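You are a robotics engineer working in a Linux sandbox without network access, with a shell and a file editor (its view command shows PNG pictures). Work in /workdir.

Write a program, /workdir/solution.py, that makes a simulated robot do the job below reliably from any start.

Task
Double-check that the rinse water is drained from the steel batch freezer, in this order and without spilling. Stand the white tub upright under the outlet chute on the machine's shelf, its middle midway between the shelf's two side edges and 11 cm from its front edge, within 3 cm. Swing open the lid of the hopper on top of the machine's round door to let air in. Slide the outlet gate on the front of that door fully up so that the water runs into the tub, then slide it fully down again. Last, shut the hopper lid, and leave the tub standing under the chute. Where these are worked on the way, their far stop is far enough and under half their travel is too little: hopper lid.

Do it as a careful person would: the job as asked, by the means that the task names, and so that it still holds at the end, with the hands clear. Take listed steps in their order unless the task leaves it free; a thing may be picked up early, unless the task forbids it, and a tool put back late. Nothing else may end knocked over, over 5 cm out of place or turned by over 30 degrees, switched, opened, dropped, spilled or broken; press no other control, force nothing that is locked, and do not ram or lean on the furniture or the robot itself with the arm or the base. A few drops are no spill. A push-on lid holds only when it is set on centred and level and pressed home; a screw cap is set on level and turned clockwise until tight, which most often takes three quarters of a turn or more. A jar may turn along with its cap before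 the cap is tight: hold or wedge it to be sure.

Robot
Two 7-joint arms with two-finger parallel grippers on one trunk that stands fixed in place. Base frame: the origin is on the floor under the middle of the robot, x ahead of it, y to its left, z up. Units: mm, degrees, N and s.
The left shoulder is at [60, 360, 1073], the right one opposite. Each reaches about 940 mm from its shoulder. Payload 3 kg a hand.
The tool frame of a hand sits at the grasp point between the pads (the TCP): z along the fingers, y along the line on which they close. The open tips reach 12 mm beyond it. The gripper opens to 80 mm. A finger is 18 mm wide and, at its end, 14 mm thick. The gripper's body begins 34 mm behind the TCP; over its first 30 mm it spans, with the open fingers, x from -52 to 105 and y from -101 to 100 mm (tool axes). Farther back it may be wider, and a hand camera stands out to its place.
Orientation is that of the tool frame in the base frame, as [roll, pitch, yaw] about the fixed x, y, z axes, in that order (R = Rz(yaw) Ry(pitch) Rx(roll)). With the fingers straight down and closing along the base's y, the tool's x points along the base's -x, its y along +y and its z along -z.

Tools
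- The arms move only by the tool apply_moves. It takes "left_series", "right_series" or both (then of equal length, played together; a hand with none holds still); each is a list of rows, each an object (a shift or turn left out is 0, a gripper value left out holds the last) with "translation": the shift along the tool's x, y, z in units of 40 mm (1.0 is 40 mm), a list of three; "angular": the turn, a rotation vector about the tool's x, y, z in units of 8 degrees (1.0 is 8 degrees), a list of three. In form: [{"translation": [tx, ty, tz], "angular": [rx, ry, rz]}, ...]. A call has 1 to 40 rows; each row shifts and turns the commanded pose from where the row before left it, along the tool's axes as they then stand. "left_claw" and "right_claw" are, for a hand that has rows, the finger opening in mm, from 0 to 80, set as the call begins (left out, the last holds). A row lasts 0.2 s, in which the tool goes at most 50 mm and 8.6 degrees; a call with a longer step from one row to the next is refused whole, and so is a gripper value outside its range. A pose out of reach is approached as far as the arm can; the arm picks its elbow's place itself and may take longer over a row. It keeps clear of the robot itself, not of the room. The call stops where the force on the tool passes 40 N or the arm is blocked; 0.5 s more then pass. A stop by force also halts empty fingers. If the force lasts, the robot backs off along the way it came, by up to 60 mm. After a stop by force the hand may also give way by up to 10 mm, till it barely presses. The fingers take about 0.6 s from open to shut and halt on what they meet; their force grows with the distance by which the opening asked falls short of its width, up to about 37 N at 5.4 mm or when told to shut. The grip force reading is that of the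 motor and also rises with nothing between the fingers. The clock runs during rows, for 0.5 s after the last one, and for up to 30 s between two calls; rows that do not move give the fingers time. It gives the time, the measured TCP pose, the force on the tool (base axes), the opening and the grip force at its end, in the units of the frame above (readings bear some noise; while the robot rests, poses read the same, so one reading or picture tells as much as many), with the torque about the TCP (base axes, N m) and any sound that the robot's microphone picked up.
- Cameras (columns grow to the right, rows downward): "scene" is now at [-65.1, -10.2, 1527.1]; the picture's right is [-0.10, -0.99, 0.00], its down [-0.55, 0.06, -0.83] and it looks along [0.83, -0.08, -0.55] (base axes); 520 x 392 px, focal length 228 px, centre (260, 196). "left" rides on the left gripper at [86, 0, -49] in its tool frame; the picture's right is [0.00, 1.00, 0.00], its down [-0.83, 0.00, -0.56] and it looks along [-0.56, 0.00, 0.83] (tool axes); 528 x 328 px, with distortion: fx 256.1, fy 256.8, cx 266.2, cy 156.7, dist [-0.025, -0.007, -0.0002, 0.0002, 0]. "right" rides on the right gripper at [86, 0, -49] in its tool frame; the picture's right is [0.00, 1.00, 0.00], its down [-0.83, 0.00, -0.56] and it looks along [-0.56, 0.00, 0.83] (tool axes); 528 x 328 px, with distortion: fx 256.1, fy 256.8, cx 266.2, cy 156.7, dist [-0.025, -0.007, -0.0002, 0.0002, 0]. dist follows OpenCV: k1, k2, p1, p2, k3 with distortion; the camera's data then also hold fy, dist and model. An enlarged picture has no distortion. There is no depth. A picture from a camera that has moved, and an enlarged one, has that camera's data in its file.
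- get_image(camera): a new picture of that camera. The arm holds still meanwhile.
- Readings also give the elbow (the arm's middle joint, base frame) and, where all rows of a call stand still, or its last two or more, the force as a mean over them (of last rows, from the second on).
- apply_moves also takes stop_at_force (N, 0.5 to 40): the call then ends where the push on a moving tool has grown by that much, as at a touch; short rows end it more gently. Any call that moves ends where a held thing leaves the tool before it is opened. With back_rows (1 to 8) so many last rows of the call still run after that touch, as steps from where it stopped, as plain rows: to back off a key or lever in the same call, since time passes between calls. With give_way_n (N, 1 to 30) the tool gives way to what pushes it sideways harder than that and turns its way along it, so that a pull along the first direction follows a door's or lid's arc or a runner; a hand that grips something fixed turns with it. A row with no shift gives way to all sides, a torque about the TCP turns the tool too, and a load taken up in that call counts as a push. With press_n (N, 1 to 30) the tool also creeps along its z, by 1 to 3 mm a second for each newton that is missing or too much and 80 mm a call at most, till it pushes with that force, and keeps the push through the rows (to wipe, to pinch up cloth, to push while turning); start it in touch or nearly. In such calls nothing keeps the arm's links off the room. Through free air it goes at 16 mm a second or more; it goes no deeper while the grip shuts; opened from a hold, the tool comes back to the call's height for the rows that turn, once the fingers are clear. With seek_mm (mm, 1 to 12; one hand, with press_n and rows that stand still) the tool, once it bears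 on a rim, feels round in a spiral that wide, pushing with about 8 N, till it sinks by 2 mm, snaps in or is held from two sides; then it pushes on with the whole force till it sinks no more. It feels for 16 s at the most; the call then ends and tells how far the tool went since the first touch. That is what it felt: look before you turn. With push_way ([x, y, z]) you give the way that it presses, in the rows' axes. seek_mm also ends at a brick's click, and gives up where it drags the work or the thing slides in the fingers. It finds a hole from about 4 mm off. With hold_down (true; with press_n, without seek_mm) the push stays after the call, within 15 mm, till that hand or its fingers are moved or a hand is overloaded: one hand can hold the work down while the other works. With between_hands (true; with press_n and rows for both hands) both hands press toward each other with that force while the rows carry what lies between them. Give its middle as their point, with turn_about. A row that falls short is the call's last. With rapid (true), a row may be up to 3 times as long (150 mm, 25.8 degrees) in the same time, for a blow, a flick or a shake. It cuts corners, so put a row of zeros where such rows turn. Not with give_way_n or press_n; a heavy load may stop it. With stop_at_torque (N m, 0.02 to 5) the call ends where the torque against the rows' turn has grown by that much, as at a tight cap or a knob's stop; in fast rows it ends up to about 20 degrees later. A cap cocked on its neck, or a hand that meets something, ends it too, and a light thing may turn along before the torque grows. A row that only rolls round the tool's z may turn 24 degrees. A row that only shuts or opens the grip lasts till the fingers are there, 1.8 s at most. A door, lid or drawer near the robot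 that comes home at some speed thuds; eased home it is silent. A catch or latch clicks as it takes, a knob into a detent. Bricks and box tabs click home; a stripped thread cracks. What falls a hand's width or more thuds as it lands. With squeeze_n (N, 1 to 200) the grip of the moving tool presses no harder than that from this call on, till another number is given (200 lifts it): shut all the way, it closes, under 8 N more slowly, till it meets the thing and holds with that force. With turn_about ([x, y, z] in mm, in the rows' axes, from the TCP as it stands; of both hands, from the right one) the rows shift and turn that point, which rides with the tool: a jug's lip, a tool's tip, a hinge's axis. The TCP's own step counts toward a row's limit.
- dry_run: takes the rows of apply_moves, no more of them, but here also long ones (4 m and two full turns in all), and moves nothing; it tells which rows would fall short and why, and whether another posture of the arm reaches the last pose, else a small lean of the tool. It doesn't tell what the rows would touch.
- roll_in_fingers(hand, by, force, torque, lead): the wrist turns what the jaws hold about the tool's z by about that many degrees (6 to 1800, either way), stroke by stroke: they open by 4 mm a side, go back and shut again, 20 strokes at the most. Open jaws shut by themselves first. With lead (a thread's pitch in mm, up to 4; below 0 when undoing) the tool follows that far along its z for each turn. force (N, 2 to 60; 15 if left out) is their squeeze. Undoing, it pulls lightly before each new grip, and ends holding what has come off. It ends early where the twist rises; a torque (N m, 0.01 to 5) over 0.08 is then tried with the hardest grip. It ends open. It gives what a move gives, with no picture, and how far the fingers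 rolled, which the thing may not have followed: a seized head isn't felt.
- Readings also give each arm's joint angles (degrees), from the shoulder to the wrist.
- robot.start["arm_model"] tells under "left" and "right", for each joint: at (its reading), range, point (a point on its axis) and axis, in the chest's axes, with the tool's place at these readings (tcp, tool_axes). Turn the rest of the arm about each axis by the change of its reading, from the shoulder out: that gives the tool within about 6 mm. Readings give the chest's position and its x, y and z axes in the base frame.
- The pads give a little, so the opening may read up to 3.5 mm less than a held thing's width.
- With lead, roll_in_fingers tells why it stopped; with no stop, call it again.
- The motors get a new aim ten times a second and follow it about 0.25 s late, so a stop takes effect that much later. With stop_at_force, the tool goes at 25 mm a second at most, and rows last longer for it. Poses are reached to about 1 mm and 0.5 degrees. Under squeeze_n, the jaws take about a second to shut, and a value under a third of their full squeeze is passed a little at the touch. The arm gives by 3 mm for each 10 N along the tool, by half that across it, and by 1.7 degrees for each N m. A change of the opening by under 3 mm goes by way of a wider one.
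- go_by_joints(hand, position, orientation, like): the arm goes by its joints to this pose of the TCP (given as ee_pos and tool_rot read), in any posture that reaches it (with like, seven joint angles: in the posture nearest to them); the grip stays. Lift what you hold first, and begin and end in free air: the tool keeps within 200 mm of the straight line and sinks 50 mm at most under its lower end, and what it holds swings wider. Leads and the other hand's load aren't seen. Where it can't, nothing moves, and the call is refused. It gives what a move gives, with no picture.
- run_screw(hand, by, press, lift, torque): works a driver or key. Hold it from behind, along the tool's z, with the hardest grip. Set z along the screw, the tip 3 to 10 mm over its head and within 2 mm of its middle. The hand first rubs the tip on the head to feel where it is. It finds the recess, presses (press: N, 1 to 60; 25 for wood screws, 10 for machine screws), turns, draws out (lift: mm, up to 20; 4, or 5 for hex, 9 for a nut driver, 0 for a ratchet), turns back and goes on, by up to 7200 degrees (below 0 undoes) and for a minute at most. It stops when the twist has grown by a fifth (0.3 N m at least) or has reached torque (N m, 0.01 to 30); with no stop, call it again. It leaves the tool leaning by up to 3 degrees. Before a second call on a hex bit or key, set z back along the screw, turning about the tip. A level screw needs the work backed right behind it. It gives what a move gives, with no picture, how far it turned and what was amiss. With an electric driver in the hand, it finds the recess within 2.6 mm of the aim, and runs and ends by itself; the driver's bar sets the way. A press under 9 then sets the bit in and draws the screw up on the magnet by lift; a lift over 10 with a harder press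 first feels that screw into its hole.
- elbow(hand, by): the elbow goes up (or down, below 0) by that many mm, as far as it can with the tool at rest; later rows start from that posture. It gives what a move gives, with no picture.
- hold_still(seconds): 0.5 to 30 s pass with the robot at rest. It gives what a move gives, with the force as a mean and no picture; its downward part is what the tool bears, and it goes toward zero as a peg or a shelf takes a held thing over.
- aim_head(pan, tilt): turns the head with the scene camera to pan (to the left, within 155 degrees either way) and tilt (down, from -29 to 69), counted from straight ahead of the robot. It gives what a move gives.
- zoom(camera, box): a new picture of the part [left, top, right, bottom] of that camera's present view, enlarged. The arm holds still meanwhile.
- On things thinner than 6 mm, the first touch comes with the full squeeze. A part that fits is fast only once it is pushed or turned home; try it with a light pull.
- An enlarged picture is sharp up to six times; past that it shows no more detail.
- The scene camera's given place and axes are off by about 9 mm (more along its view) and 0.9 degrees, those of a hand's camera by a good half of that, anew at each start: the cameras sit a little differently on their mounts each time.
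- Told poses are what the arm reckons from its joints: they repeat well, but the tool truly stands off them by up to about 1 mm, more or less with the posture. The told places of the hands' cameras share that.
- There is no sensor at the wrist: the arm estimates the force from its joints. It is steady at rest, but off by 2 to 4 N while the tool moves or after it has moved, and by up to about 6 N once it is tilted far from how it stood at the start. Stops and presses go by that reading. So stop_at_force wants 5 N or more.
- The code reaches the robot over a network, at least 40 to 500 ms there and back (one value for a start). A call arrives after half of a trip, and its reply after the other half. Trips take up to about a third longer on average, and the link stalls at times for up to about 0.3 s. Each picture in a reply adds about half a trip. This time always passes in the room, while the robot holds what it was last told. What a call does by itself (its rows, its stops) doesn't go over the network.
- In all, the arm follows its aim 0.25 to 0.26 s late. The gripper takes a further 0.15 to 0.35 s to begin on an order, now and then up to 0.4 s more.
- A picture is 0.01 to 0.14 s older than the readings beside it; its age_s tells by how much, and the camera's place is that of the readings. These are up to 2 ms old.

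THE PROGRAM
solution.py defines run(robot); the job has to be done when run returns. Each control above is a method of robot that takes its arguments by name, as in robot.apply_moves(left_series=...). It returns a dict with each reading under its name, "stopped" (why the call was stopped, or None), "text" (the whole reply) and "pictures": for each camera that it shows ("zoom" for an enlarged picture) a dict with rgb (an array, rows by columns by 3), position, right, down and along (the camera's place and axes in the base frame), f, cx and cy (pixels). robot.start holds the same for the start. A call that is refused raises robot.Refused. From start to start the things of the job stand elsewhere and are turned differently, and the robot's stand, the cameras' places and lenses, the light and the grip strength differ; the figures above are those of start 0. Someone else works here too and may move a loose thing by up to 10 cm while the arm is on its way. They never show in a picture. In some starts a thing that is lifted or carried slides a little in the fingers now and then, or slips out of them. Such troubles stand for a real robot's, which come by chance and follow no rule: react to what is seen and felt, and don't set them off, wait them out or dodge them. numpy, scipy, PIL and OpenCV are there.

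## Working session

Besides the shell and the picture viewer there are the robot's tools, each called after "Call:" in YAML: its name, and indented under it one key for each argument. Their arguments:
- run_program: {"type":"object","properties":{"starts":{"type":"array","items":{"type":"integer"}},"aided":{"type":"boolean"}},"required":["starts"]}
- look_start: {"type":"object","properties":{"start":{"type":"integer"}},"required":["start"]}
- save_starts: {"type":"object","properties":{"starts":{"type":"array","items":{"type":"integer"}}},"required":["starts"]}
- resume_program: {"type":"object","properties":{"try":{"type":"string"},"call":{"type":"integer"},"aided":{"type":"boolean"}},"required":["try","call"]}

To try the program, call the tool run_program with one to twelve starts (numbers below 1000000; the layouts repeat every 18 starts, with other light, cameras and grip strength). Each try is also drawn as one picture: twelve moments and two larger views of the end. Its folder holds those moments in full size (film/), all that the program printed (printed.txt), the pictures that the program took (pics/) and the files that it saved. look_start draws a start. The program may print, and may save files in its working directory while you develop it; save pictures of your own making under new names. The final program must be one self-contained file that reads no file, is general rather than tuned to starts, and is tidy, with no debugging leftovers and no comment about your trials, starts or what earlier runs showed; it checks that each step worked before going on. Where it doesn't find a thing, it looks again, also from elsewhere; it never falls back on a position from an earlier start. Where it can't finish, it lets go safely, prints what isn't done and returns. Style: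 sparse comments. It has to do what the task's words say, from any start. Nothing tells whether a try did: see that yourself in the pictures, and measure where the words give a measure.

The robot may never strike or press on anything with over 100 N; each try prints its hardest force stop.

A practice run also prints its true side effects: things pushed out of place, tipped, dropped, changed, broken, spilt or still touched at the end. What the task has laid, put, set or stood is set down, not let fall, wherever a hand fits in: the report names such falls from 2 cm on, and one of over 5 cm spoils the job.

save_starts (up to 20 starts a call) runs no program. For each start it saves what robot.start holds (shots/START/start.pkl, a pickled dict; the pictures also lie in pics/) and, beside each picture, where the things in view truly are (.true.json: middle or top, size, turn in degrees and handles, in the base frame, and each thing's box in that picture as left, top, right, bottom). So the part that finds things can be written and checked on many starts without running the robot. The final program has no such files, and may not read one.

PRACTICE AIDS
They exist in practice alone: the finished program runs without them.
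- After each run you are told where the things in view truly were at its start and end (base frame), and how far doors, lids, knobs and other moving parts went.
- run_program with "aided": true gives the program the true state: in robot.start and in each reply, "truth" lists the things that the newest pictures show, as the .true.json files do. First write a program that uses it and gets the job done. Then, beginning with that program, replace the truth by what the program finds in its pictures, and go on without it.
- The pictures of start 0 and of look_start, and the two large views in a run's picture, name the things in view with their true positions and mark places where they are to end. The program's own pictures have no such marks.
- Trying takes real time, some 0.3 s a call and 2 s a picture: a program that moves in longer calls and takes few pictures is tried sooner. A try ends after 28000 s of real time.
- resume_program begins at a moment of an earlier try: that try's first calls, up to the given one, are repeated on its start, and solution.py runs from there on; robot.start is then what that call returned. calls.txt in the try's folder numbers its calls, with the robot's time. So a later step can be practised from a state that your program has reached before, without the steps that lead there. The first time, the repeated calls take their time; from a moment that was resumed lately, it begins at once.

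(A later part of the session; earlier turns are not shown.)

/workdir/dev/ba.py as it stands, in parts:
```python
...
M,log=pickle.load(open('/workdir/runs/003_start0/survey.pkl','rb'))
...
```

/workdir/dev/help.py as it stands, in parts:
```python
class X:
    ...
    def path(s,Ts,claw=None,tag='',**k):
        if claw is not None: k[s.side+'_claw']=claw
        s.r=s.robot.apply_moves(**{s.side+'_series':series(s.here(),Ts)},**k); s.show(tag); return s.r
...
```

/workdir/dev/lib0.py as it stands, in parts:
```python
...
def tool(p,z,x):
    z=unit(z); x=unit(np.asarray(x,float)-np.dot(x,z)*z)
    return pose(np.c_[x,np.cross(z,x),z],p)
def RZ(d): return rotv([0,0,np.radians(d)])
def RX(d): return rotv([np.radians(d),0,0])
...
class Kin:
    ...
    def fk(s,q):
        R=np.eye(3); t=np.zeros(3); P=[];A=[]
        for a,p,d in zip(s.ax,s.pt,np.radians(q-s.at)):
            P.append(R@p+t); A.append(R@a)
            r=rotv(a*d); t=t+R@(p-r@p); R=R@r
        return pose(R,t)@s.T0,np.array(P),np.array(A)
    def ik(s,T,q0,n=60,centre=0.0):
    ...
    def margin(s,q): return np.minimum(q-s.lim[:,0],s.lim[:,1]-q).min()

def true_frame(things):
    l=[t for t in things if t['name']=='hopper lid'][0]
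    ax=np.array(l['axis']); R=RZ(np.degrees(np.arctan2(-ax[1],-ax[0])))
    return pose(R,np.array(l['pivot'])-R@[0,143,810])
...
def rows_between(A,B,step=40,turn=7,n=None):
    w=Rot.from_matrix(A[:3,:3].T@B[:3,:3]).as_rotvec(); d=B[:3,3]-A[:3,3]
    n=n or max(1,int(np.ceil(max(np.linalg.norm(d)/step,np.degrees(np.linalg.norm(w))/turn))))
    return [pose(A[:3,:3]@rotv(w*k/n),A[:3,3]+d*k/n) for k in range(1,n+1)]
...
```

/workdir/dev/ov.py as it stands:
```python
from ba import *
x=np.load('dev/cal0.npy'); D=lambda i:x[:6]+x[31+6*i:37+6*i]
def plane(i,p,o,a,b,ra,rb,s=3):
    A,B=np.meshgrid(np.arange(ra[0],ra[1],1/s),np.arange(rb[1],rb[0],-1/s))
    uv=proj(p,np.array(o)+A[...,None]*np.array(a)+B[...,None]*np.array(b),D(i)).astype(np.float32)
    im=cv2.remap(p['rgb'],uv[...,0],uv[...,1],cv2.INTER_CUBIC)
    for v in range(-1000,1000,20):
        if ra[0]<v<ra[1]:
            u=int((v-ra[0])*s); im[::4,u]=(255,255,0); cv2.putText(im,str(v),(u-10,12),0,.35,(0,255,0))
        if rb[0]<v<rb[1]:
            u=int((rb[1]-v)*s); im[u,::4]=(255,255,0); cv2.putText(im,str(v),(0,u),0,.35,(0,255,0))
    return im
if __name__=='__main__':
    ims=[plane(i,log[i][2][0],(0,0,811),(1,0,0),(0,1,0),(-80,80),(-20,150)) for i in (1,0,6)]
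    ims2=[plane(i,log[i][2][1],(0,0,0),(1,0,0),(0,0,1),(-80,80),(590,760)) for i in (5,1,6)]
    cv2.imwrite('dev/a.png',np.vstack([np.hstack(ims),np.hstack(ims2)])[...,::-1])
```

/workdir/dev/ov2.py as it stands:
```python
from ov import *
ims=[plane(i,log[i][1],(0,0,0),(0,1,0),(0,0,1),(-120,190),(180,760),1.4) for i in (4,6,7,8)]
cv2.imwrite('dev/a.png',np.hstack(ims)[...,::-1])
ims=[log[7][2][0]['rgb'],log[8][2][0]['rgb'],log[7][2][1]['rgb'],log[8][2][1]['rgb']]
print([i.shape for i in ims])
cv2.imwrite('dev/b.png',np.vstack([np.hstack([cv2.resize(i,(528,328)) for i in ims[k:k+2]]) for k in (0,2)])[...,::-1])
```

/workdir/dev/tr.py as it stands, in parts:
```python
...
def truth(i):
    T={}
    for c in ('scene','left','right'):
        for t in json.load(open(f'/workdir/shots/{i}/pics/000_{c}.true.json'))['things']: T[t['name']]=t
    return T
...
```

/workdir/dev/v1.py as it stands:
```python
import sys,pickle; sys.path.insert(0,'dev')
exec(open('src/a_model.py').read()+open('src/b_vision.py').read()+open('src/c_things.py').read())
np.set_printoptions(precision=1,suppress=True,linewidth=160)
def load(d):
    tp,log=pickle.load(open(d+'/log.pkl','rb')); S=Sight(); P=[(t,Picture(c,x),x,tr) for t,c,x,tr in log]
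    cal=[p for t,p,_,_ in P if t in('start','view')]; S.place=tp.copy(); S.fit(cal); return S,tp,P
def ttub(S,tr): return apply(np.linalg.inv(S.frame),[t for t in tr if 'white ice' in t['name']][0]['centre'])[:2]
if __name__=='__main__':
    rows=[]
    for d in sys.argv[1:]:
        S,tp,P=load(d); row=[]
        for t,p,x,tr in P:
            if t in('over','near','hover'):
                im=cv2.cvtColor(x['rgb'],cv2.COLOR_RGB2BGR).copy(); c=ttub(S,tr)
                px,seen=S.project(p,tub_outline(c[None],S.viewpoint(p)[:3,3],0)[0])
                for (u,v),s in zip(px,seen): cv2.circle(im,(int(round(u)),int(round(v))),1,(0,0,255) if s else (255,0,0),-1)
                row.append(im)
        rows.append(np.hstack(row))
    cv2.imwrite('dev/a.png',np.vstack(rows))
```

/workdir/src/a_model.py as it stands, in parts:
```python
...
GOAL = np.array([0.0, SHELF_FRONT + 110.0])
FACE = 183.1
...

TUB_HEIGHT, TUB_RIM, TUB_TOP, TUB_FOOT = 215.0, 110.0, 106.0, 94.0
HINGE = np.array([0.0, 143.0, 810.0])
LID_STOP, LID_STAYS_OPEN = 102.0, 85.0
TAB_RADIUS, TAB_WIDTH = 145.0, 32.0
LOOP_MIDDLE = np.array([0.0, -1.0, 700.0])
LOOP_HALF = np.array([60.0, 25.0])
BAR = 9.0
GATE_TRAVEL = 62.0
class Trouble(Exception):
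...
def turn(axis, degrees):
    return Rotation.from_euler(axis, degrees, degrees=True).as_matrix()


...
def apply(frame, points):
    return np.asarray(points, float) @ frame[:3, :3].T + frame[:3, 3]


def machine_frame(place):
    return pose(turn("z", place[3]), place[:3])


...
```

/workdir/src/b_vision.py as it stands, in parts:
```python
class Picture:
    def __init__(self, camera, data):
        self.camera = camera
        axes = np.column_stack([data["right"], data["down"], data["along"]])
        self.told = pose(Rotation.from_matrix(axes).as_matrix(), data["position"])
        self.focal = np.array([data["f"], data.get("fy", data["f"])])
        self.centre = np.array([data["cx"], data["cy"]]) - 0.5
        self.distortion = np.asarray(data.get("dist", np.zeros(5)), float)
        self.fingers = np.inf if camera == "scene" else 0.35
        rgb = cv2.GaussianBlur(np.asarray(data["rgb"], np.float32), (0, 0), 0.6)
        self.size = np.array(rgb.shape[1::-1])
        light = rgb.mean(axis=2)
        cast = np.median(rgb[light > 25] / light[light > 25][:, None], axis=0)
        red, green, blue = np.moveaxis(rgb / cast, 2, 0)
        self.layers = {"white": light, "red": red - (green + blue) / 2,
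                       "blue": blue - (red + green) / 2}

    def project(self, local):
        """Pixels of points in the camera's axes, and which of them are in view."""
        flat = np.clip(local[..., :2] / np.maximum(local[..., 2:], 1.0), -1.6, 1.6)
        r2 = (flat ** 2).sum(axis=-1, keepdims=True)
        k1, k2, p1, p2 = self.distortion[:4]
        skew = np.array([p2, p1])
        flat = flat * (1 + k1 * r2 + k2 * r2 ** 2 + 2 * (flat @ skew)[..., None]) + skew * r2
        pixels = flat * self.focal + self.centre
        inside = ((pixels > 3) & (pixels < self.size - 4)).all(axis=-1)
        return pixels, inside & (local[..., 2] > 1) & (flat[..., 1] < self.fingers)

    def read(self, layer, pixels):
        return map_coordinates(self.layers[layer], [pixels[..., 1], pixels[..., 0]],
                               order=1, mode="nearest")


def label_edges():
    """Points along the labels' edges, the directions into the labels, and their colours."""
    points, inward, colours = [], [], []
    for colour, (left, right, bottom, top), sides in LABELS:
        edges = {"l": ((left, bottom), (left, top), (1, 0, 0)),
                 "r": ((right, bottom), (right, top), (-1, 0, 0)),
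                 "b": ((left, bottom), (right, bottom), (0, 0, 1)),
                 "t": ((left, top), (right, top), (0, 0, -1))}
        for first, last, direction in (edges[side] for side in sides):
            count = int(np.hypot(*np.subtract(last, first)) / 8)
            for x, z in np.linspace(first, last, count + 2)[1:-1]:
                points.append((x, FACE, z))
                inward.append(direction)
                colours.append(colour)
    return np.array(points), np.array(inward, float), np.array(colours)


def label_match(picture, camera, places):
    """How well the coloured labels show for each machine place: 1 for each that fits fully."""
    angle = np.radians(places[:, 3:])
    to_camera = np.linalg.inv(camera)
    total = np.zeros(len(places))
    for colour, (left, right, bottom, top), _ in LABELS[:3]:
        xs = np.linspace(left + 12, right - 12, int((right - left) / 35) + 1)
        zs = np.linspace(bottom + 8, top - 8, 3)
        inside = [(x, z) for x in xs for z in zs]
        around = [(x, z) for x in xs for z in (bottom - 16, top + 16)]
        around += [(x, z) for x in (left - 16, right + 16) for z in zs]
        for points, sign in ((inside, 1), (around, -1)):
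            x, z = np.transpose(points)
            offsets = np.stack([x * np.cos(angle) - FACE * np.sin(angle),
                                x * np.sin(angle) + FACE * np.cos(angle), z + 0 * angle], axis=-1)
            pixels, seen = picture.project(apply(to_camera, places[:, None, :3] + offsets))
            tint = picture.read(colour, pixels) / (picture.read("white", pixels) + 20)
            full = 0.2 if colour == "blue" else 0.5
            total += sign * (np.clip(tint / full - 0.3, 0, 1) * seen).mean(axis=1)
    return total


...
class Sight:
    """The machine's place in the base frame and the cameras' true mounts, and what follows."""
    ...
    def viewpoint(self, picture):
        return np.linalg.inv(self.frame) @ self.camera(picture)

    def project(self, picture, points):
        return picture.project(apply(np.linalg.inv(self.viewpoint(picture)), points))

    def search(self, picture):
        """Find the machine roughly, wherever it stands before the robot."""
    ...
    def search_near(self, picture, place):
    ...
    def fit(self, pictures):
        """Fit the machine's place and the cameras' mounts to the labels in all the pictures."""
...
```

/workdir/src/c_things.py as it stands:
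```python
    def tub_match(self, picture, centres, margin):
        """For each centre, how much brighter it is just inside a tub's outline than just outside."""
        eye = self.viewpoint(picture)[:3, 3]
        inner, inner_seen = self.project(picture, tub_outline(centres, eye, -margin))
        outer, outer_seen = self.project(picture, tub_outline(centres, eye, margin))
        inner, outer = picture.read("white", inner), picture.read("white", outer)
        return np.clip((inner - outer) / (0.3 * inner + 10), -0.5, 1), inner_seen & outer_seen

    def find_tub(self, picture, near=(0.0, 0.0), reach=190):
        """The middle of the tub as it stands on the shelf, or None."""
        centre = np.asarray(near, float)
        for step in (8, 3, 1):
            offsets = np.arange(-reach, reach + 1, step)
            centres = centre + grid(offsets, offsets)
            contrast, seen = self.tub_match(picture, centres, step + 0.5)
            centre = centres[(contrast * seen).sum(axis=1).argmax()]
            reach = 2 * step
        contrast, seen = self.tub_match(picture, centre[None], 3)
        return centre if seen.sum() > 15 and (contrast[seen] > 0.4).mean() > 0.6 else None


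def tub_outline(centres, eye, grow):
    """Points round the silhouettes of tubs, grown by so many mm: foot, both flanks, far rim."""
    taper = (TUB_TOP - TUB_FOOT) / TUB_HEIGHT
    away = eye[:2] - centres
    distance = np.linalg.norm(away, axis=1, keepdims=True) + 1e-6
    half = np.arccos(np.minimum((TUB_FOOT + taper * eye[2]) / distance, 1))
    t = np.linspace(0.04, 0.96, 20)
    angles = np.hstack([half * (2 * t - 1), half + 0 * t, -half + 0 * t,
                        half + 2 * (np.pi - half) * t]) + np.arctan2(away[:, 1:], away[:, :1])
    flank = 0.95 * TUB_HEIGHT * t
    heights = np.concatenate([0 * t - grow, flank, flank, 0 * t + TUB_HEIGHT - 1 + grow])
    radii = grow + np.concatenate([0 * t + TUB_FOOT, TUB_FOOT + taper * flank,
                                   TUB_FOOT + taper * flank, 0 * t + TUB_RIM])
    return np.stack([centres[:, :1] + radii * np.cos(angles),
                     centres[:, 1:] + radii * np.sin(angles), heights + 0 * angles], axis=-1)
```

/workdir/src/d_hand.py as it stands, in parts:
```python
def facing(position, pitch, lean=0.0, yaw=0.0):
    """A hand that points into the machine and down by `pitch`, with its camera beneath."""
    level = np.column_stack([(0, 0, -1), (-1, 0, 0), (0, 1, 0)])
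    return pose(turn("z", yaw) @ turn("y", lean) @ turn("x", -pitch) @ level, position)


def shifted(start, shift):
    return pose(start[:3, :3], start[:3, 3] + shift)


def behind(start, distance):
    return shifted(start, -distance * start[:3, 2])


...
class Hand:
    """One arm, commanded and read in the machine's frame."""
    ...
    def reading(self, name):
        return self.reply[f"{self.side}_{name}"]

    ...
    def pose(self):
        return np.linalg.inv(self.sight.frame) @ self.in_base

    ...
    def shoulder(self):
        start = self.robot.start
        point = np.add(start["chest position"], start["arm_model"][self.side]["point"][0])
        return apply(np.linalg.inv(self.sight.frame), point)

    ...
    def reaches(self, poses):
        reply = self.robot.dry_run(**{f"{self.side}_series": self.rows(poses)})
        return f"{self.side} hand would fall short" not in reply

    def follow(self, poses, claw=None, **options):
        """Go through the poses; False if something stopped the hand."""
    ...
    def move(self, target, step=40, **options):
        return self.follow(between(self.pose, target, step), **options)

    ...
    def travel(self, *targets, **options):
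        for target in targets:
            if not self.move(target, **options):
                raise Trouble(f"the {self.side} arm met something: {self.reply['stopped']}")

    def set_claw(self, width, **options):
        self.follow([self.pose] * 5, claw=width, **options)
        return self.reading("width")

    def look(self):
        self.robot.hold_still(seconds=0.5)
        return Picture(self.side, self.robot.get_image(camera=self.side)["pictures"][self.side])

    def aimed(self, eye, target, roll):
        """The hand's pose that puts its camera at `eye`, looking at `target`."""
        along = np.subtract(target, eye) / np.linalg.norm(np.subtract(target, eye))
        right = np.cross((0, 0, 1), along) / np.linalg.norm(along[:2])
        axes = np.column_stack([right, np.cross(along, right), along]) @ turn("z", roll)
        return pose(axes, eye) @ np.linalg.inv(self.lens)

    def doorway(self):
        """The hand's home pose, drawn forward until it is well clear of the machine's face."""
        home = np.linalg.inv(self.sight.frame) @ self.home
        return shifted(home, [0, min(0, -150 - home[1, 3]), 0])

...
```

View /workdir/dev/a.png

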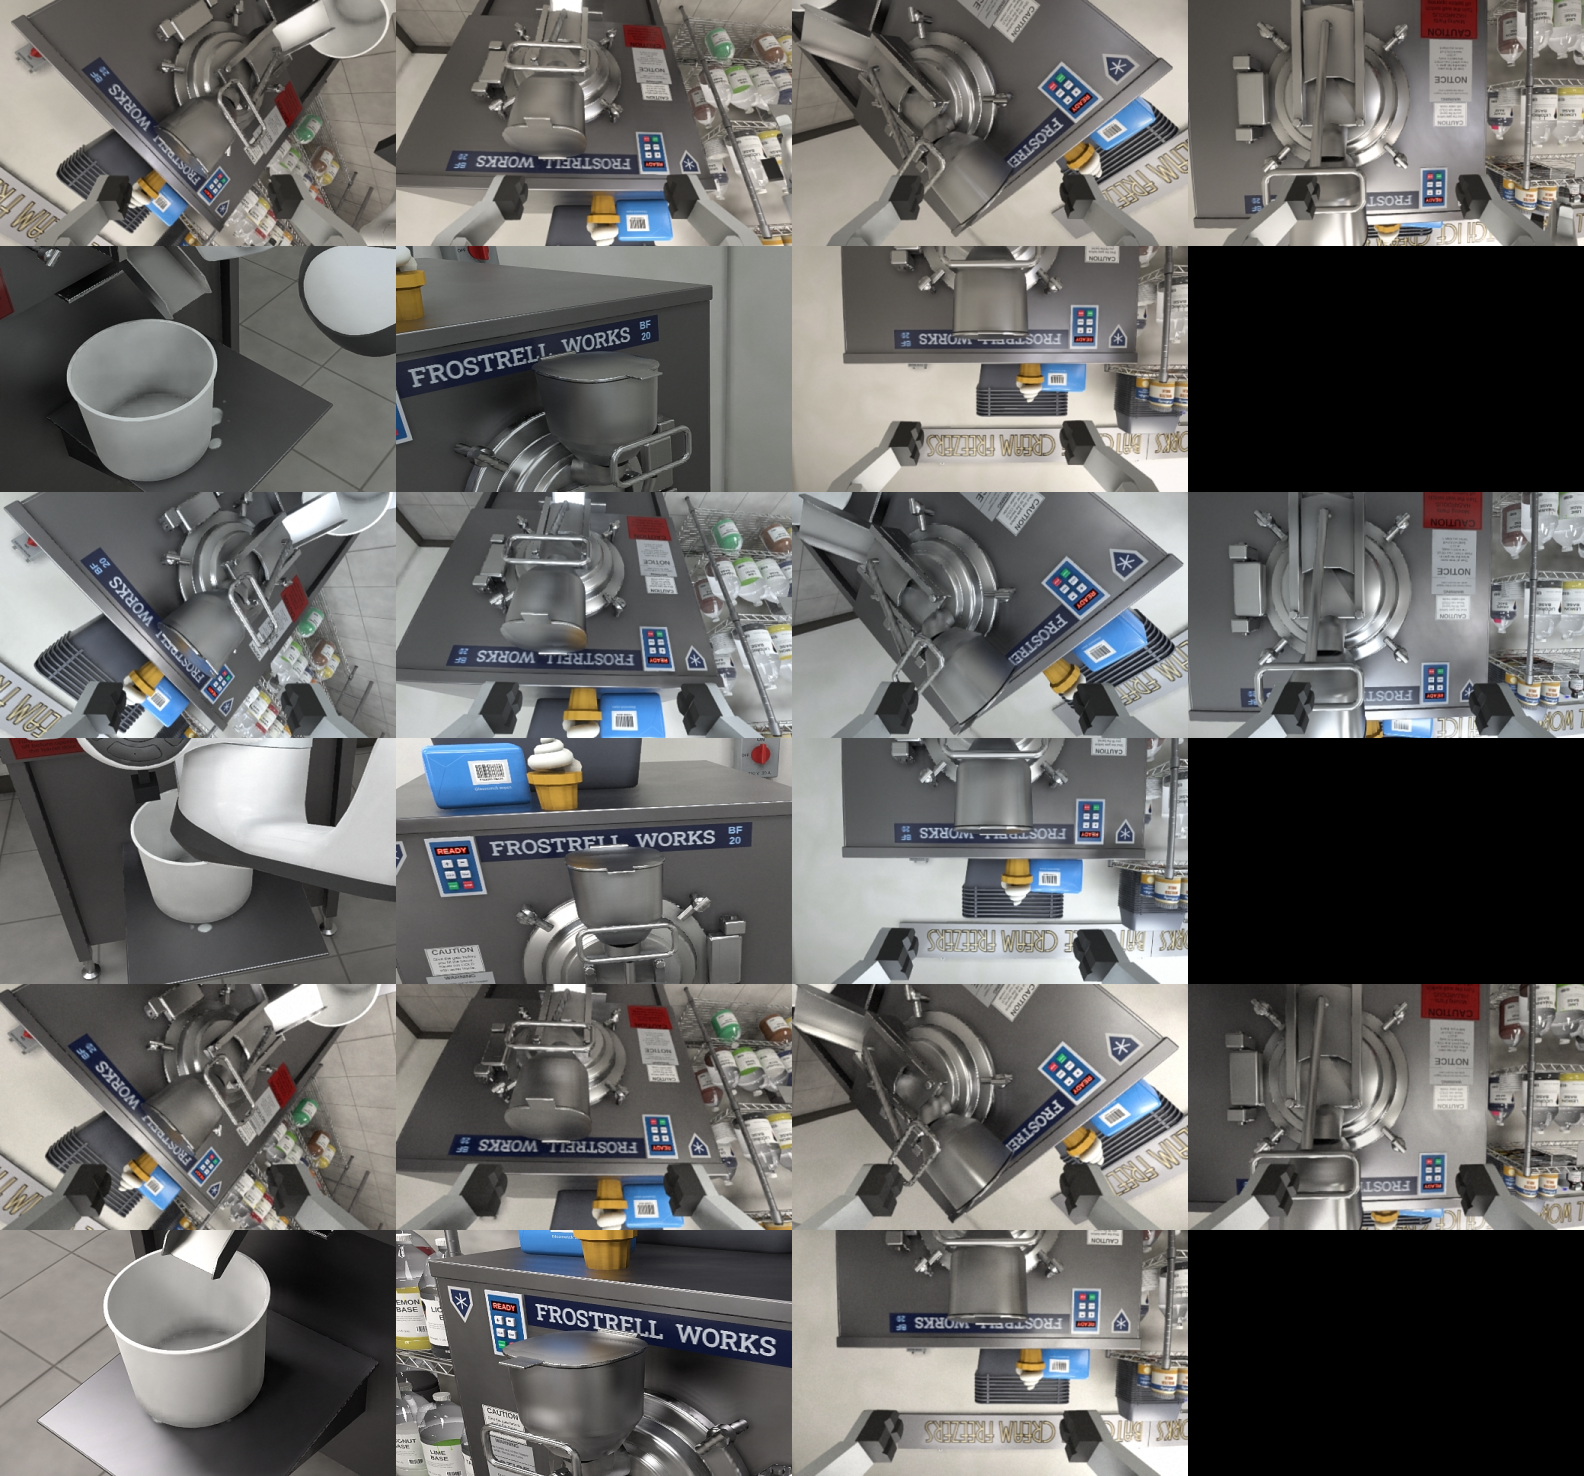

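```bash
cd /workdir && python3 - <<'E'
s=open('src/a_model.py').read()
a=s.index('FACE = '); b=s.index('TUB_HEIGHT,')
s=s[:a]+'''FACE, PANEL = 184.8, 181.9
# Labels on the front: colour, y, (left, right, bottom, top), the sides with a clean edge.
LABELS = [
    ("blue", FACE, (-160.0, 214.5, 787.9, 829.8), "rbt"),
    ("blue", PANEL, (-234.5, -181.7, 739.1, 824.4), "lrbt"),
    ("red", FACE, (-308.2, -177.5, 336.0, 444.7), "lrbt"),
    ("white", PANEL, (-239.6, -176.5, 733.9, 830.7), "lrbt"),
    ("white", FACE, (-284.9, -207.6, 585.0, 640.9), "lrt"),
    ("white", FACE, (-296.0, -197.5, 447.0, 585.0), "lr"),
]

'''+s[b:]
open('src/a_model.py','w').write(s)
s=open('src/b_vision.py').read()
s=s.replace('for colour, (left, right, bottom, top), sides in LABELS','for colour, y, (left, right, bottom, top), sides in LABELS').replace('points.append((x, FACE, z))','points.append((x, y, z))')
s=s.replace('for colour, (left, right, bottom, top), _ in LABELS[:3]','for colour, y, (left, right, bottom, top), _ in LABELS[:3]')
s=s.replace('''np.stack([x * np.cos(angle) - FACE * np.sin(angle),
                                x * np.sin(angle) + FACE * np.cos(angle), z''','''np.stack([x * np.cos(angle) - y * np.sin(angle),
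                                x * np.sin(angle) + y * np.cos(angle), z''')
s=s.replace('''self.fingers = np.inf if camera == "scene" else 0.35''','''self.fingers = np.inf if camera == "scene" else 0.3''')
s=s.replace('''        return pixels, inside & (local[..., 2] > 1) & (flat[..., 1] < self.fingers)
''','''        hidden = (flat[..., 1] > self.fingers) & (np.abs(flat[..., 0]) > 0.25)
        return pixels, inside & ~hidden & (local[..., 2] > 1)
''')
open('src/b_vision.py','w').write(s)
E
cat > dev/v3.py <<'E'
import sys
exec(open('dev/v1.py').read().split("if __name__")[0])
out=[];prof=[]
for d in sys.argv[1:]:
    S,tp,P=load(d); R=turn('z',tp[3]); print(d,R.T@(S.place-tp)[:3],round(S.place[3]-tp[3],2),end=' | ')
    for t,p,x,tr in P:
        if t in('over','near','ztub'):
            c=ttub(S,tr); f=S.find_tub(p); print(t,None if f is None else f-c,end=' ')
        if t=='over':
            eye=S.viewpoint(p)[:3,3]; gs=np.arange(-6,6.1,.25)
            v=np.array([p.read('white',S.project(p,tub_outline(c[None],eye,g)[0])[0]) for g in gs])
            prof.append(gs[np.gradient(v,axis=0).argmin(0)])
    print()
    p=[p for t,p,_,_ in P if t=='hub'][0]; X,Z=np.meshgrid(np.arange(-260,-100,.25),np.arange(850,770,-.25))
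    out.append(p.read('white',S.project(p,np.stack([X,0*X+FACE,Z],-1))[0]))
print(np.median(prof,0).reshape(4,20))
cv2.imwrite('dev/a.png',np.vstack(out[:3]))
E
python3 dev/v3.py runs/012_start{0,3,10,11,14,7}
```

```text
runs/012_start0 [ 0.3  0.1 -1.1] -0.0 | ztub [0.2 0.7] over [-0.8 -0.3] near [-0.8 11.7] 
runs/012_start3 [1.3 1.3 0.1] -0.01 | ztub [-0.3  1.2] over [0.7 0.2] near [-1.3  8.2] 
runs/012_start10 [-1.3 -0.7  2.2] 0.29 | ztub [-4.6 -1. ] over [-1.6  0. ] near [-10.1 -10.7] 
runs/012_start11 [-0.3  0.7 -1.2] 0.03 | ztub [-0.3  4.7] over [-1.3 -0.3] near [-0.3  5.7] 
runs/012_start14 [ 1.2 -0.7 -0.2] -0.13 | ztub [ 4.3 -0.3] over [ 0.3 -2.3] near [ 1.3 11.7] 
runs/012_start7 [ 0.9 -0.6  0.8] 0.16 | ztub [ 0.3 -1.6] over [-0.7 -2.6] near [-1.7 -0.6] 
[[ 1.6  1.1  1.   0.5  0.4  0.1  0.1  0.1 -0.5 -0.2 -0.6 -0.2 -0.5 -0.6 -0.4  0.   0.1  0.6 -0.2 -0.1]
 [ 1.9  2.   1.8  1.9  1.8  1.6  1.8  1.8  1.8  1.6  1.8  1.6  1.8  1.4  1.2  1.   1.2  1.1  1.4  1. ]
 [ 2.4  2.2  2.   2.1  2.   2.   2.1  2.   2.1  2.   2.1  1.8  1.5  1.6  1.5  1.4  1.1  1.5  1.4  1.2]
 [ 0.9  0.9  1.   1.1  1.1  1.1  1.2  1.2  1.4  1.4  0.8  1.4  1.2  1.2  1.5  1.5  1.2  1.2  1.1  0.9]][ WARN:0@12.682] global loadsave.cpp:1063 imwrite_ Unsupported depth image for selected encoder is fallbacked to CV_8U.
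```

View /workdir/dev/a.png

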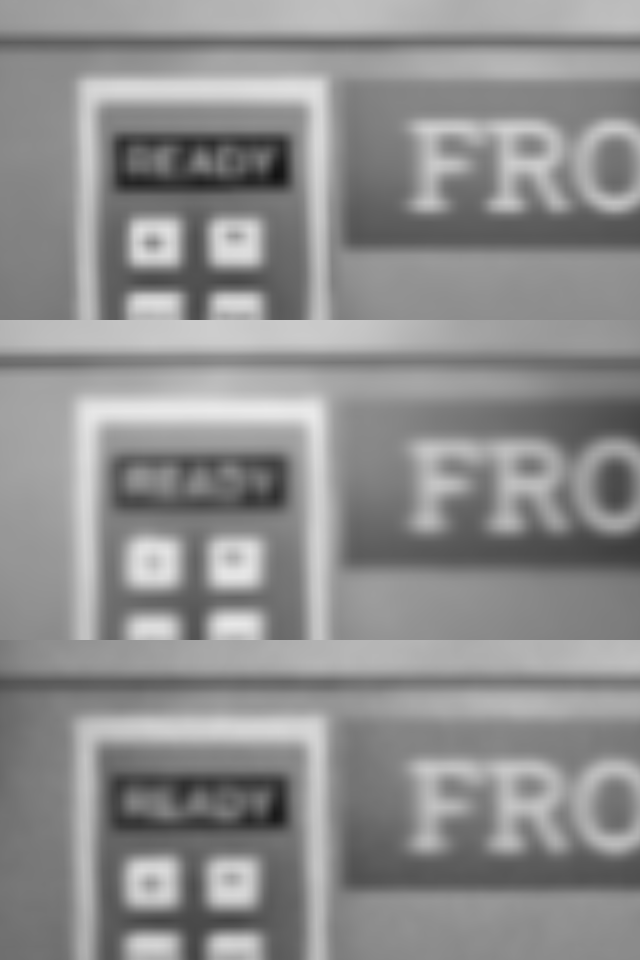

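```bash
cd /workdir && grep -n -i "61\|\*\*" dev/ov2.py dev/ov.py | head; python3 - <<'E'
s=open('src/a_model.py').read()
s=s.replace('(-160.0, 214.5','(-174.0, 214.5').replace('215.0, 110.0, 106.0, 94.0','215.0, 111.0, 107.2, 96.0')
open('src/a_model.py','w').write(s)
s=open('src/c_things.py').read()
s=s.replace("[0 * t - grow, flank, flank, 0 * t + TUB_HEIGHT - 1 + grow]","[0 * t + 3 - grow, flank, flank, 0 * t + TUB_HEIGHT - 1 + grow]")
open('src/c_things.py','w').write(s)
E
python3 dev/v3.py runs/012_start{0,3,10,11,14,7} 2>&1 | head -12
cat > dev/t4.py <<'E'
import sys; sys.path.insert(0,'dev')
from lib0 import *; from tr import truth
np.set_printoptions(precision=0,suppress=True,linewidth=160)
def lid(a,back=0,p0=35,p1=0,yaw=0,ahead=4,r=145):
    p=np.array([0,143,810])+RX(-a)@[0,-r,0]; R=RZ(yaw)@RX(-(p0+(p1-p0)*min(1,a/100))); z=R@[0,1,0]
    return tool(p-z*(ahead+back),z,R@[0,0,-1])
i=10
s=pickle.load(open(f'shots/{i}/start.pkl','rb')); M=true_frame(list(truth(i).values()))
K=Kin(s,'right')
for kw in (dict(),dict(yaw=-11),dict(yaw=-11,ahead=8),dict(yaw=-11,ahead=8,r=140),dict(yaw=-11,ahead=8,r=140,p1=-3),dict(yaw=-11,ahead=8,r=140,p1=3)):
    q=K.at;best=0
    for B in rows_between(K.fk(q)[0],M@lid(0,80,**kw)): q,e=K.ik(B,q,n=14,centre=0.1)
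    for a in list(range(0,84,6))+list(range(84,108,1)):
        q,e=K.ik(M@lid(a,**kw),q,n=60)
        if e<0.5: best=a; qb=q
        elif a>60: break
    print(kw,best,qb)
K=Kin(s,'left')
for yaw in (-10,-20,-30):
    q=K.at; o=[]
    for T in [M@lid(0,80,yaw=yaw)]+[M@lid(a,yaw=yaw) for a in (0,25,50,75,102)]+[M@lid(102,100,yaw=yaw)]:
        for B in rows_between(K.fk(q)[0],T): q,e=K.ik(B,q,n=30,centre=0.05)
        o.append((round(e),round(K.margin(q)),round(q[3])))
    print(yaw,o,q)
E
python3 dev/t4.py
```

```text
[ WARN:0@13.643] global loadsave.cpp:1063 imwrite_ Unsupported depth image for selected encoder is fallbacked to CV_8U.
runs/012_start0 [ 0.3  0.1 -1. ] -0.0 | ztub [0.2 0.6] over [0.2 1.6] near [0.2 6.6] 
runs/012_start3 [1.3 1.3 0.1] -0.01 | ztub [1.7 2.2] over [0.7 2.2] near [-0.3  7.2] 
runs/012_start10 [-1.3 -0.7  2.2] 0.28 | ztub [-4.6 -1. ] over [-1.6  2. ] near [-8.1 -9.8] 
runs/012_start11 [-0.3  0.7 -1.2] 0.03 | ztub [-0.3  5.7] over [-1.3  1.7] near [-1.3  4.7] 
runs/012_start14 [ 1.2 -0.7 -0.2] -0.13 | ztub [3.3 0.7] over [ 0.3 -2.3] near [ 1.3 13.7] 
runs/012_start7 [ 0.9 -0.6  0.8] 0.16 | ztub [ 0.3 -1.6] over [-0.7  0.4] near [0.3 6.4] 
[[ 0.   0.   0.  -0.1  0.1  0.  -0.1 -0.2 -0.5 -0.4 -0.6 -0.1 -0.5 -0.6 -0.6 -0.5 -0.2 -0.1 -1.1 -1.2]
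 [ 0.   0.2  0.   0.   0.  -0.2  0.   0.1  0.  -0.1  0.1  0.1  0.2 -0.1 -0.1 -0.2 -0.1 -0.1  0.  -0.2]
 [ 0.2  0.4  0.2  0.2  0.2  0.2  0.2  0.2  0.5  0.1  0.5  0.1  0.   0.1  0.1  0.1 -0.2  0.1  0.1 -0.1]
 [ 0.1  0.5  0.5  0.8  0.9  0.9  0.9  1.   0.9  1.1  0.5  1.1  1.   1.   1.1  1.   1.1  0.9  0.6 -0.1]]
{} 95 [ 30.  45.  10.  31.  24.  19. -30.]
{'yaw': -11} 96 [30. 46.  9. 30. -9. 15.  2.]
{'yaw': -11, 'ahead': 8} 98 [30. 47.  9. 29. -9. 14.  3.]
{'yaw': -11, 'ahead': 8, 'r': 140} 99 [30. 46.  8. 33. -9. 12.  3.]
{'yaw': -11, 'ahead': 8, 'r': 140, 'p1': -3} 100 [33. 50.  3. 27. -2. 10. -0.]
{'yaw': -11, 'ahead': 8, 'r': 140, 'p1': 3} 99 [32. 48.  4. 27. -3. 18.  0.]
-10 [(0, 37, 55), (0, 35, 65), (0, 40, 58), (0, 44, 53), (0, 44, 52), (0, 39, 54), (0, 35, 68)] [ 41.  16.  -2.  68. -88.  74.  84.]
-20 [(0, 40, 72), (0, 39, 76), (0, 42, 70), (0, 44, 66), (0, 43, 65), (0, 37, 64), (0, 32, 81)] [ 25.   7.  12.  81. -90.  62.  87.]
-30 [(0, 47, 84), (0, 45, 84), (0, 46, 79), (0, 47, 75), (0, 44, 72), (0, 36, 70), (0, 31, 89)] [ 11.  -0.  19.  89. -89.  45.  88.]
```

```bash
cd /workdir && python3 - <<'E'
s=open('src/c_things.py').read()
s=s.replace("[0 * t + 3 - grow, flank, flank, 0 * t + TUB_HEIGHT - 1 + grow]","[0 * t + 4 - grow, flank, flank, 0 * t + TUB_HEIGHT + grow]")
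s=s.replace('''        contrast, seen = self.tub_match(picture, centre[None], 3)
        return centre if seen.sum() > 15 and (contrast[seen] > 0.4).mean() > 0.6 else None
''','''        return centre if self.tub_is_at(picture, centre) else None

    def tub_is_at(self, picture, centre):
        contrast, seen = self.tub_match(picture, centre[None], 4)
        return seen.sum() > 15 and (contrast[seen] > 0.4).mean() > 0.65

    def sharpness(self, picture, points, across):
        """How clearly an edge runs through the points, from 0 to 1."""
        one, other = (picture.read("white", self.project(picture, points + shift)[0])
                      for shift in (across, -across))
        return np.minimum(np.abs(one - other) / (0.1 * (one + other) + 5), 1).mean()

    def lid_angle(self, picture):
        return 0.0

    def gate_height(self, picture):
        return 0.0
''')
open('src/c_things.py','w').write(s)
E
cat > src/e_job.py <<'E'


# Where the hand's camera looks at the labels from: eye, target, roll.
SURVEY = [((140, -230, 860), (-40, 183, 700), -45), ((-60, -200, 920), (-80, 183, 700), 0),
          ((-260, -180, 760), (-60, 183, 700), 45), ((-80, -230, 600), (-100, 183, 620), 0)]
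BEFORE_LID = facing([0, -150, 880], 30)
BEFORE_GATE = facing([0, -130, 760], 25)
MIDWAY = facing([-60, -200, 600], 60)
BEFORE_TUB = facing([-60, -170, 335], 70)


def tab_pose(angle, yaw):
    """The pose that pinches the side edges of the lid's tab."""
    tab = HINGE + turn("x", -angle) @ [0, -TAB_RADIUS, 0]
    return behind(facing(tab, 35 * max(0, 1 - angle / 100), yaw=yaw), 4)


def way_to_rim(centre, side, pitch):
    """Poses that lead past the chute to the tub's left (-1) or right (1) rim."""
    rim = side * centre[0] + TUB_TOP
    grasp = max(rim, CHUTE_CLEARANCE) if centre[1] > CHUTE_FRONT else rim
    wide = max(grasp + 10, CHUTE_CLEARANCE + 25)
    height = np.interp(pitch, [55, 75], [TUB_HEIGHT - 8, TUB_HEIGHT - 14])
    stages = [(wide, -130, 300, 75), (wide, centre[1], TUB_HEIGHT + 30, 75),
              (grasp + 8, centre[1], TUB_HEIGHT + 26, pitch),
              (grasp + 8, centre[1], height, pitch), (grasp, centre[1], height, pitch)]
    return [facing([side * x, y, z], tilt, 5 * side) for x, y, z, tilt in stages]


class Job:
    def __init__(self, robot):
        self.robot = robot
        self.sight = Sight()
        self.hands = [Hand(robot, self.sight, side) for side in ("left", "right")]
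        self.hand = self.busy = self.scene = None

    def bring(self, hand):
        """Have this hand in front of the machine and the other one out of its way."""
        if self.busy is not hand:
            self.park()
            hand.travel(hand.doorway(), claw=80)
            self.busy = hand
        return hand

    def park(self):
        if self.busy:
            self.busy.park()
            self.busy = None

    def look_from_head(self, pan, tilt):
        self.robot.aim_head(pan=float(pan), tilt=float(tilt))
        self.robot.hold_still(seconds=0.5)
        return Picture("scene", self.robot.get_image(camera="scene")["pictures"]["scene"])

    def zoom(self, point, half):
        middle = self.sight.project(self.scene, np.array(point, float))[0]
        box = np.concatenate([np.maximum(middle - half, 0), np.minimum(middle + half, self.scene.size)])
        reply = self.robot.zoom(camera="scene", box=[int(edge) for edge in box])
        return Picture("scene", reply["pictures"]["zoom"])

    def find_machine(self):
        sight = self.sight
        picture = Picture("scene", self.robot.start["pictures"]["scene"])
        pans = [-40, 40, 0]
        while not sight.search(picture):
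            if not pans:
                raise Trouble("the machine is not in sight")
            picture = self.look_from_head(pans.pop(), 32)
        x, y, z = apply(sight.frame, [0, 100, 480]) - picture.told[:3, 3]
        self.scene = self.look_from_head(*np.degrees([np.arctan2(y, x), np.arctan2(-z, np.hypot(x, y))]))
        sight.place = sight.search_near(self.scene, sight.place)[1]
        sight.fit([self.scene])
        self.hand = self.bring(min(self.hands, key=lambda hand: abs(hand.shoulder[0])))
        pictures = [self.scene]
        for shift in ([0, 0, 0], [40, -30, -40]):
            for eye, target, roll in SURVEY:
                view = self.hand.aimed(np.add(eye, shift), target, roll)
                if self.hand.reaches([view]):
                    self.hand.travel(view)
                    pictures.append(self.hand.look())
                    if len(pictures) == 2:
                        sight.place = sight.search_near(pictures[-1], sight.place)[1]
                        sight.fit(pictures)
            if sight.fit(pictures) and sight.spread < 2:
                return
        raise Trouble("the machine's place could not be measured")

    def locate_tub(self):
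        for shift in ([0, 0, 0], [110, 0, 30], [-70, -20, 60]):
            self.hand.travel(shifted(BEFORE_TUB, shift))
            centre = self.sight.find_tub(self.hand.look())
            if centre is not None:
                return centre
        raise Trouble("no upright tub is seen on the shelf")

    def carry_tub(self, centre):
        """One attempt to carry the tub to its goal by the rim."""
        hand = self.hand
        side = 1 if centre[0] > 0 else -1
        pitch = 55 if centre[1] > CHUTE_FRONT else 70
        front, beside, *descent = way_to_rim(centre, side, pitch)
        hand.travel(front)
        if hand.move(beside, stop_at_force=10) and self.sight.tub_is_at(hand.look(), centre):
            if (all(hand.move(stage, 5, stop_at_force=7) for stage in descent)
                    and 0.8 < hand.set_claw(0, squeeze_n=200) < 14):
                end = way_to_rim(GOAL, side, pitch)[-1]
                lifted = shifted(hand.pose, [0, 0, 12])
                ahead = shifted(lifted, [0, min(0, CHUTE_FRONT - centre[1]), 0])
                for stage in (lifted, ahead, shifted(end, [0, 0, 12]), end):
                    if not hand.move(stage, 5, stop_at_force=12):
                        break
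            hand.set_claw(80)
            hand.shift([8 * side, 0, 0], 5)
            hand.shift([0, 0, max(0, TUB_HEIGHT + 26 - hand.pose[2, 3])], 10)
        x, y = hand.pose[:2, 3]
        front, beside = way_to_rim([x - side * TUB_TOP, y], side, pitch)[:2]
        hand.travel(beside, step=15)
        hand.travel(front)

    def place_tub(self, tolerance=12):
        hand = self.bring(self.hand)
        hand.travel(MIDWAY, claw=80)
        for attempt in range(7):
            centre = self.locate_tub()
            if np.linalg.norm(centre - GOAL) < min(tolerance + 3 * attempt, 22):
                hand.travel(MIDWAY)
                return
            if attempt < 6:
                self.carry_tub(centre)
        raise Trouble("the tub could not be brought under the chute")

    def lid_angle(self):
        self.bring(self.hand).travel(BEFORE_LID, claw=80)
        return self.sight.lid_angle(self.hand.look())

    def choose_lid_hand(self):
        """The hand, and its yaw, that gets the lid farthest open."""
        other = next(hand for hand in self.hands if hand is not self.hand)
        for angle in np.arange(LID_STOP + 2, LID_STAYS_OPEN, -4):
            for hand, yaw in ((self.hand, 0), (self.hand, 10), (other, 12)):
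                if hand is other:
                    self.park()
                yaw *= np.sign(hand.shoulder[0])
                way = [hand.doorway(), behind(tab_pose(0, yaw), 160)]
                if hand.reaches(way + [tab_pose(a, yaw) for a in np.linspace(0, angle, 9)]):
                    return hand, yaw, min(angle, LID_STOP + 1)
        raise Trouble("the lid is out of reach")

    def swing_lid(self, start, end):
        """One attempt to swing the lid by its tab; True if the fingers held it all the way."""
        hand, yaw, _ = self.lid_plan
        outside = behind(tab_pose(0, yaw), 160)
        self.bring(hand).travel(outside, behind(tab_pose(start, yaw), 60), claw=48)
        arc = np.linspace(start, end, int(abs(end - start) / 3) + 2)[1:]
        held = (hand.move(tab_pose(start, yaw), 5, stop_at_force=8)
                and abs(hand.set_claw(0, squeeze_n=10) - TAB_WIDTH) < 5
                and hand.follow([tab_pose(angle, yaw) for angle in arc])
                and abs(hand.reading("width") - TAB_WIDTH) < 5)
        hand.set_claw(48)
        hand.travel(behind(hand.pose, 60), step=15)
        hand.travel(outside)
        return held

    def open_lid(self):
        self.lid_plan = self.choose_lid_hand()
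        self.lid_angle()
        held = self.swing_lid(0, self.lid_plan[2])
        self.lid_angle()

    def shut_lid(self):
        held = self.swing_lid(min(self.lid_plan[2], LID_STOP), -0.5)
        self.lid_angle()

    def gate_height(self):
        self.bring(self.hand).travel(BEFORE_GATE, claw=80)
        return self.sight.gate_height(self.hand.look())

    def slide_gate(self, way, floor, rest):
        """Slide the held gate up (1) or down (-1) and ease it home; True if it met its stop."""
        hand = self.hand
        end = floor + (GATE_TRAVEL if way > 0 else 0)
        hand.shift([0, 0, way * max(0, way * (end - hand.pose[2, 3]) - 3)], 5)
        for _ in range(25):
            push = way * (rest - hand.reading("force")[2])
            home = push > 18 and way * (end - hand.pose[2, 3]) < 3
            if home or push > 30 or hand.reading("width") < BAR / 2:
                break
            hand.shift([0, 0, 2 * way], 0.7)
        hand.shift([0, 0, -way * 0.5 * max(0, push - 4)], 3)
        return home

    def wait_for_water(self):
        """Wait until nothing stirs any more between the chute and the tub."""
        self.robot.hold_still(seconds=8)
        calm, last = 0, None
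        for _ in range(25):
            now = self.zoom([0, -20, 240], 30).layers["white"]
            calm = calm + 1 if last is not None and (np.abs(now - last) > 25).mean() < 3e-4 else 0
            if calm == 2:
                return True
            last = now
            self.robot.hold_still(seconds=3)
        return False

    def drain(self):
        hand = self.hand
        height = self.gate_height()
        bar = facing(LOOP_MIDDLE + [LOOP_HALF[0] * (1 if hand.side == "right" else -1), 0, height], 25)
        hand.travel(behind(bar, 60), claw=30)
        centre = self.sight.find_tub(self.zoom([0, -50, 120], 70), GOAL, 120)
        print("scene tub", centre)
        hand.move(bar, 5, stop_at_force=8)
        rest = hand.reading("force")[2]
        print("bar", hand.set_claw(0, squeeze_n=200))
        floor = hand.pose[2, 3] - height
        print("up", self.slide_gate(1, floor, rest), self.wait_for_water(), self.slide_gate(-1, floor, rest))
        hand.set_claw(30)
        hand.travel(behind(hand.pose, 60), step=15)
        self.gate_height()


def run(robot):
    job = Job(robot)
    steps = [("find the machine", job.find_machine),
             ("stand the tub under the chute", job.place_tub),
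             ("open the hopper lid", job.open_lid),
             ("slide the gate up, drain the water, slide the gate down", job.drain),
             ("shut the hopper lid", job.shut_lid),
             ("leave the tub under the chute", lambda: job.place_tub(22)),
             ("take the hands away", job.park)]
    for number, (_, step) in enumerate(steps):
        try:
            step()
        except (Trouble, robot.Refused) as cause:
            print(f"Stopped: {cause}. Not done:", "; ".join(name for name, _ in steps[number:]))
            return
    print("Done.")
E
python3 - <<'E'
s=open('/workdir/src/a_model.py').read()
s=s.replace("HINGE = ","CHUTE_FRONT, CHUTE_CLEARANCE = -25.0, 130.0\nHINGE = ")
open('/workdir/src/a_model.py','w').write(s)
E
cat > dev/wrap.py <<'E'


_run = run
def run(robot):
    import pickle, sys
    np.set_printoptions(precision=1, suppress=True, linewidth=200)
    log = []; lines = []
    def tplace(things):
        l=[t for t in things if t['name']=='hopper lid'][0]
        ax=np.array(l['axis']); yaw=np.degrees(np.arctan2(-ax[1],-ax[0]))
        return np.r_[np.array(l['pivot'])-turn('z',yaw)@[0,143,810],yaw]
    aided = 'truth' in robot.start
    tp = tplace(robot.start['truth']) if aided else None
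    J = []
    old = Job.__init__
    def init(s, r): old(s, r); J.append(s)
    Job.__init__ = init
    class W:
        start = robot.start; Refused = robot.Refused
        def __getattr__(s, n):
            def call(**k):
                r = getattr(robot, n)(**k)
                f = sys._getframe(1); names = []
                while f and f.f_code.co_name != 'run': names.append(f.f_code.co_name); f = f.f_back
                tag = '/'.join(x for x in names[::-1] if x not in ('follow','move','travel','shift','<genexpr>','<lambda>'))
                j = J[0]; Mi = np.linalg.inv(machine_frame(tp if aided else j.sight.place if j.sight.place is not None else np.zeros(4)))
                tr = {t['name']: t for t in r.get('truth', [])}
                st = [(k2[:6], tr[k2]['now']) for k2 in ('hopper lid', 'outlet gate', 'barrel door') if k2 in tr]
                tb = [(apply(Mi, t['centre']), t['tilt']) for k2, t in tr.items() if 'white ice' in k2]
                if n == 'apply_moves':
                    sd = 'left' if 'left_series' in k else 'right'
                    lines.append(f"{r['clock']} {tag} {sd[0]} {apply(Mi, r[sd+'_ee_pos'])} F{Mi[:3,:3]@r[sd+'_force']} w{r[sd+'_width']} q{np.round(r[sd+'_joint angles']).astype(int)} {r['stopped'] or ''} {[v for q,v in r.items() if 'sound' in q or 'hear' in q] or ''} {st} {tb}")
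                    if r['stopped']: print('STOP', lines[-1])
                elif n in ('get_image', 'zoom'):
                    c = k['camera']; log.append((tag, c, r['pictures']['zoom' if n == 'zoom' else c], r.get('truth')))
                    lines.append(f"   pic{len(log)-1} {tag} {c} {st} {tb}")
                elif n == 'dry_run': lines.append('   dry ' + r['text'][:200])
                else: lines.append(f"{r.get('clock')} {tag} {n} {[v for q,v in r.items() if 'sound' in q or 'hear' in q] or ''}")
                return r
            return call
    try: _run(W())
    finally:
        Job.__init__ = old
        S = J[0].sight
        if aided and S.place is not None: print('err', turn('z', tp[3]).T @ (S.place - tp)[:3], round(S.place[3] - tp[3], 2), round(S.spread, 1))
        pickle.dump((tp, S.place, S.mounts, log), open('log.pkl', 'wb')); open('trace.txt', 'w').write('\n'.join(lines))
E
cat > dev/mk.sh <<'E'
#!/bin/bash
cd /workdir; cat src/a_model.py src/b_vision.py src/c_things.py src/d_hand.py src/e_job.py "$@" > solution.py; python3 -c "import solution"
E
chmod +x dev/mk.sh; dev/mk.sh dev/wrap.py
```

```text
(no output)
```

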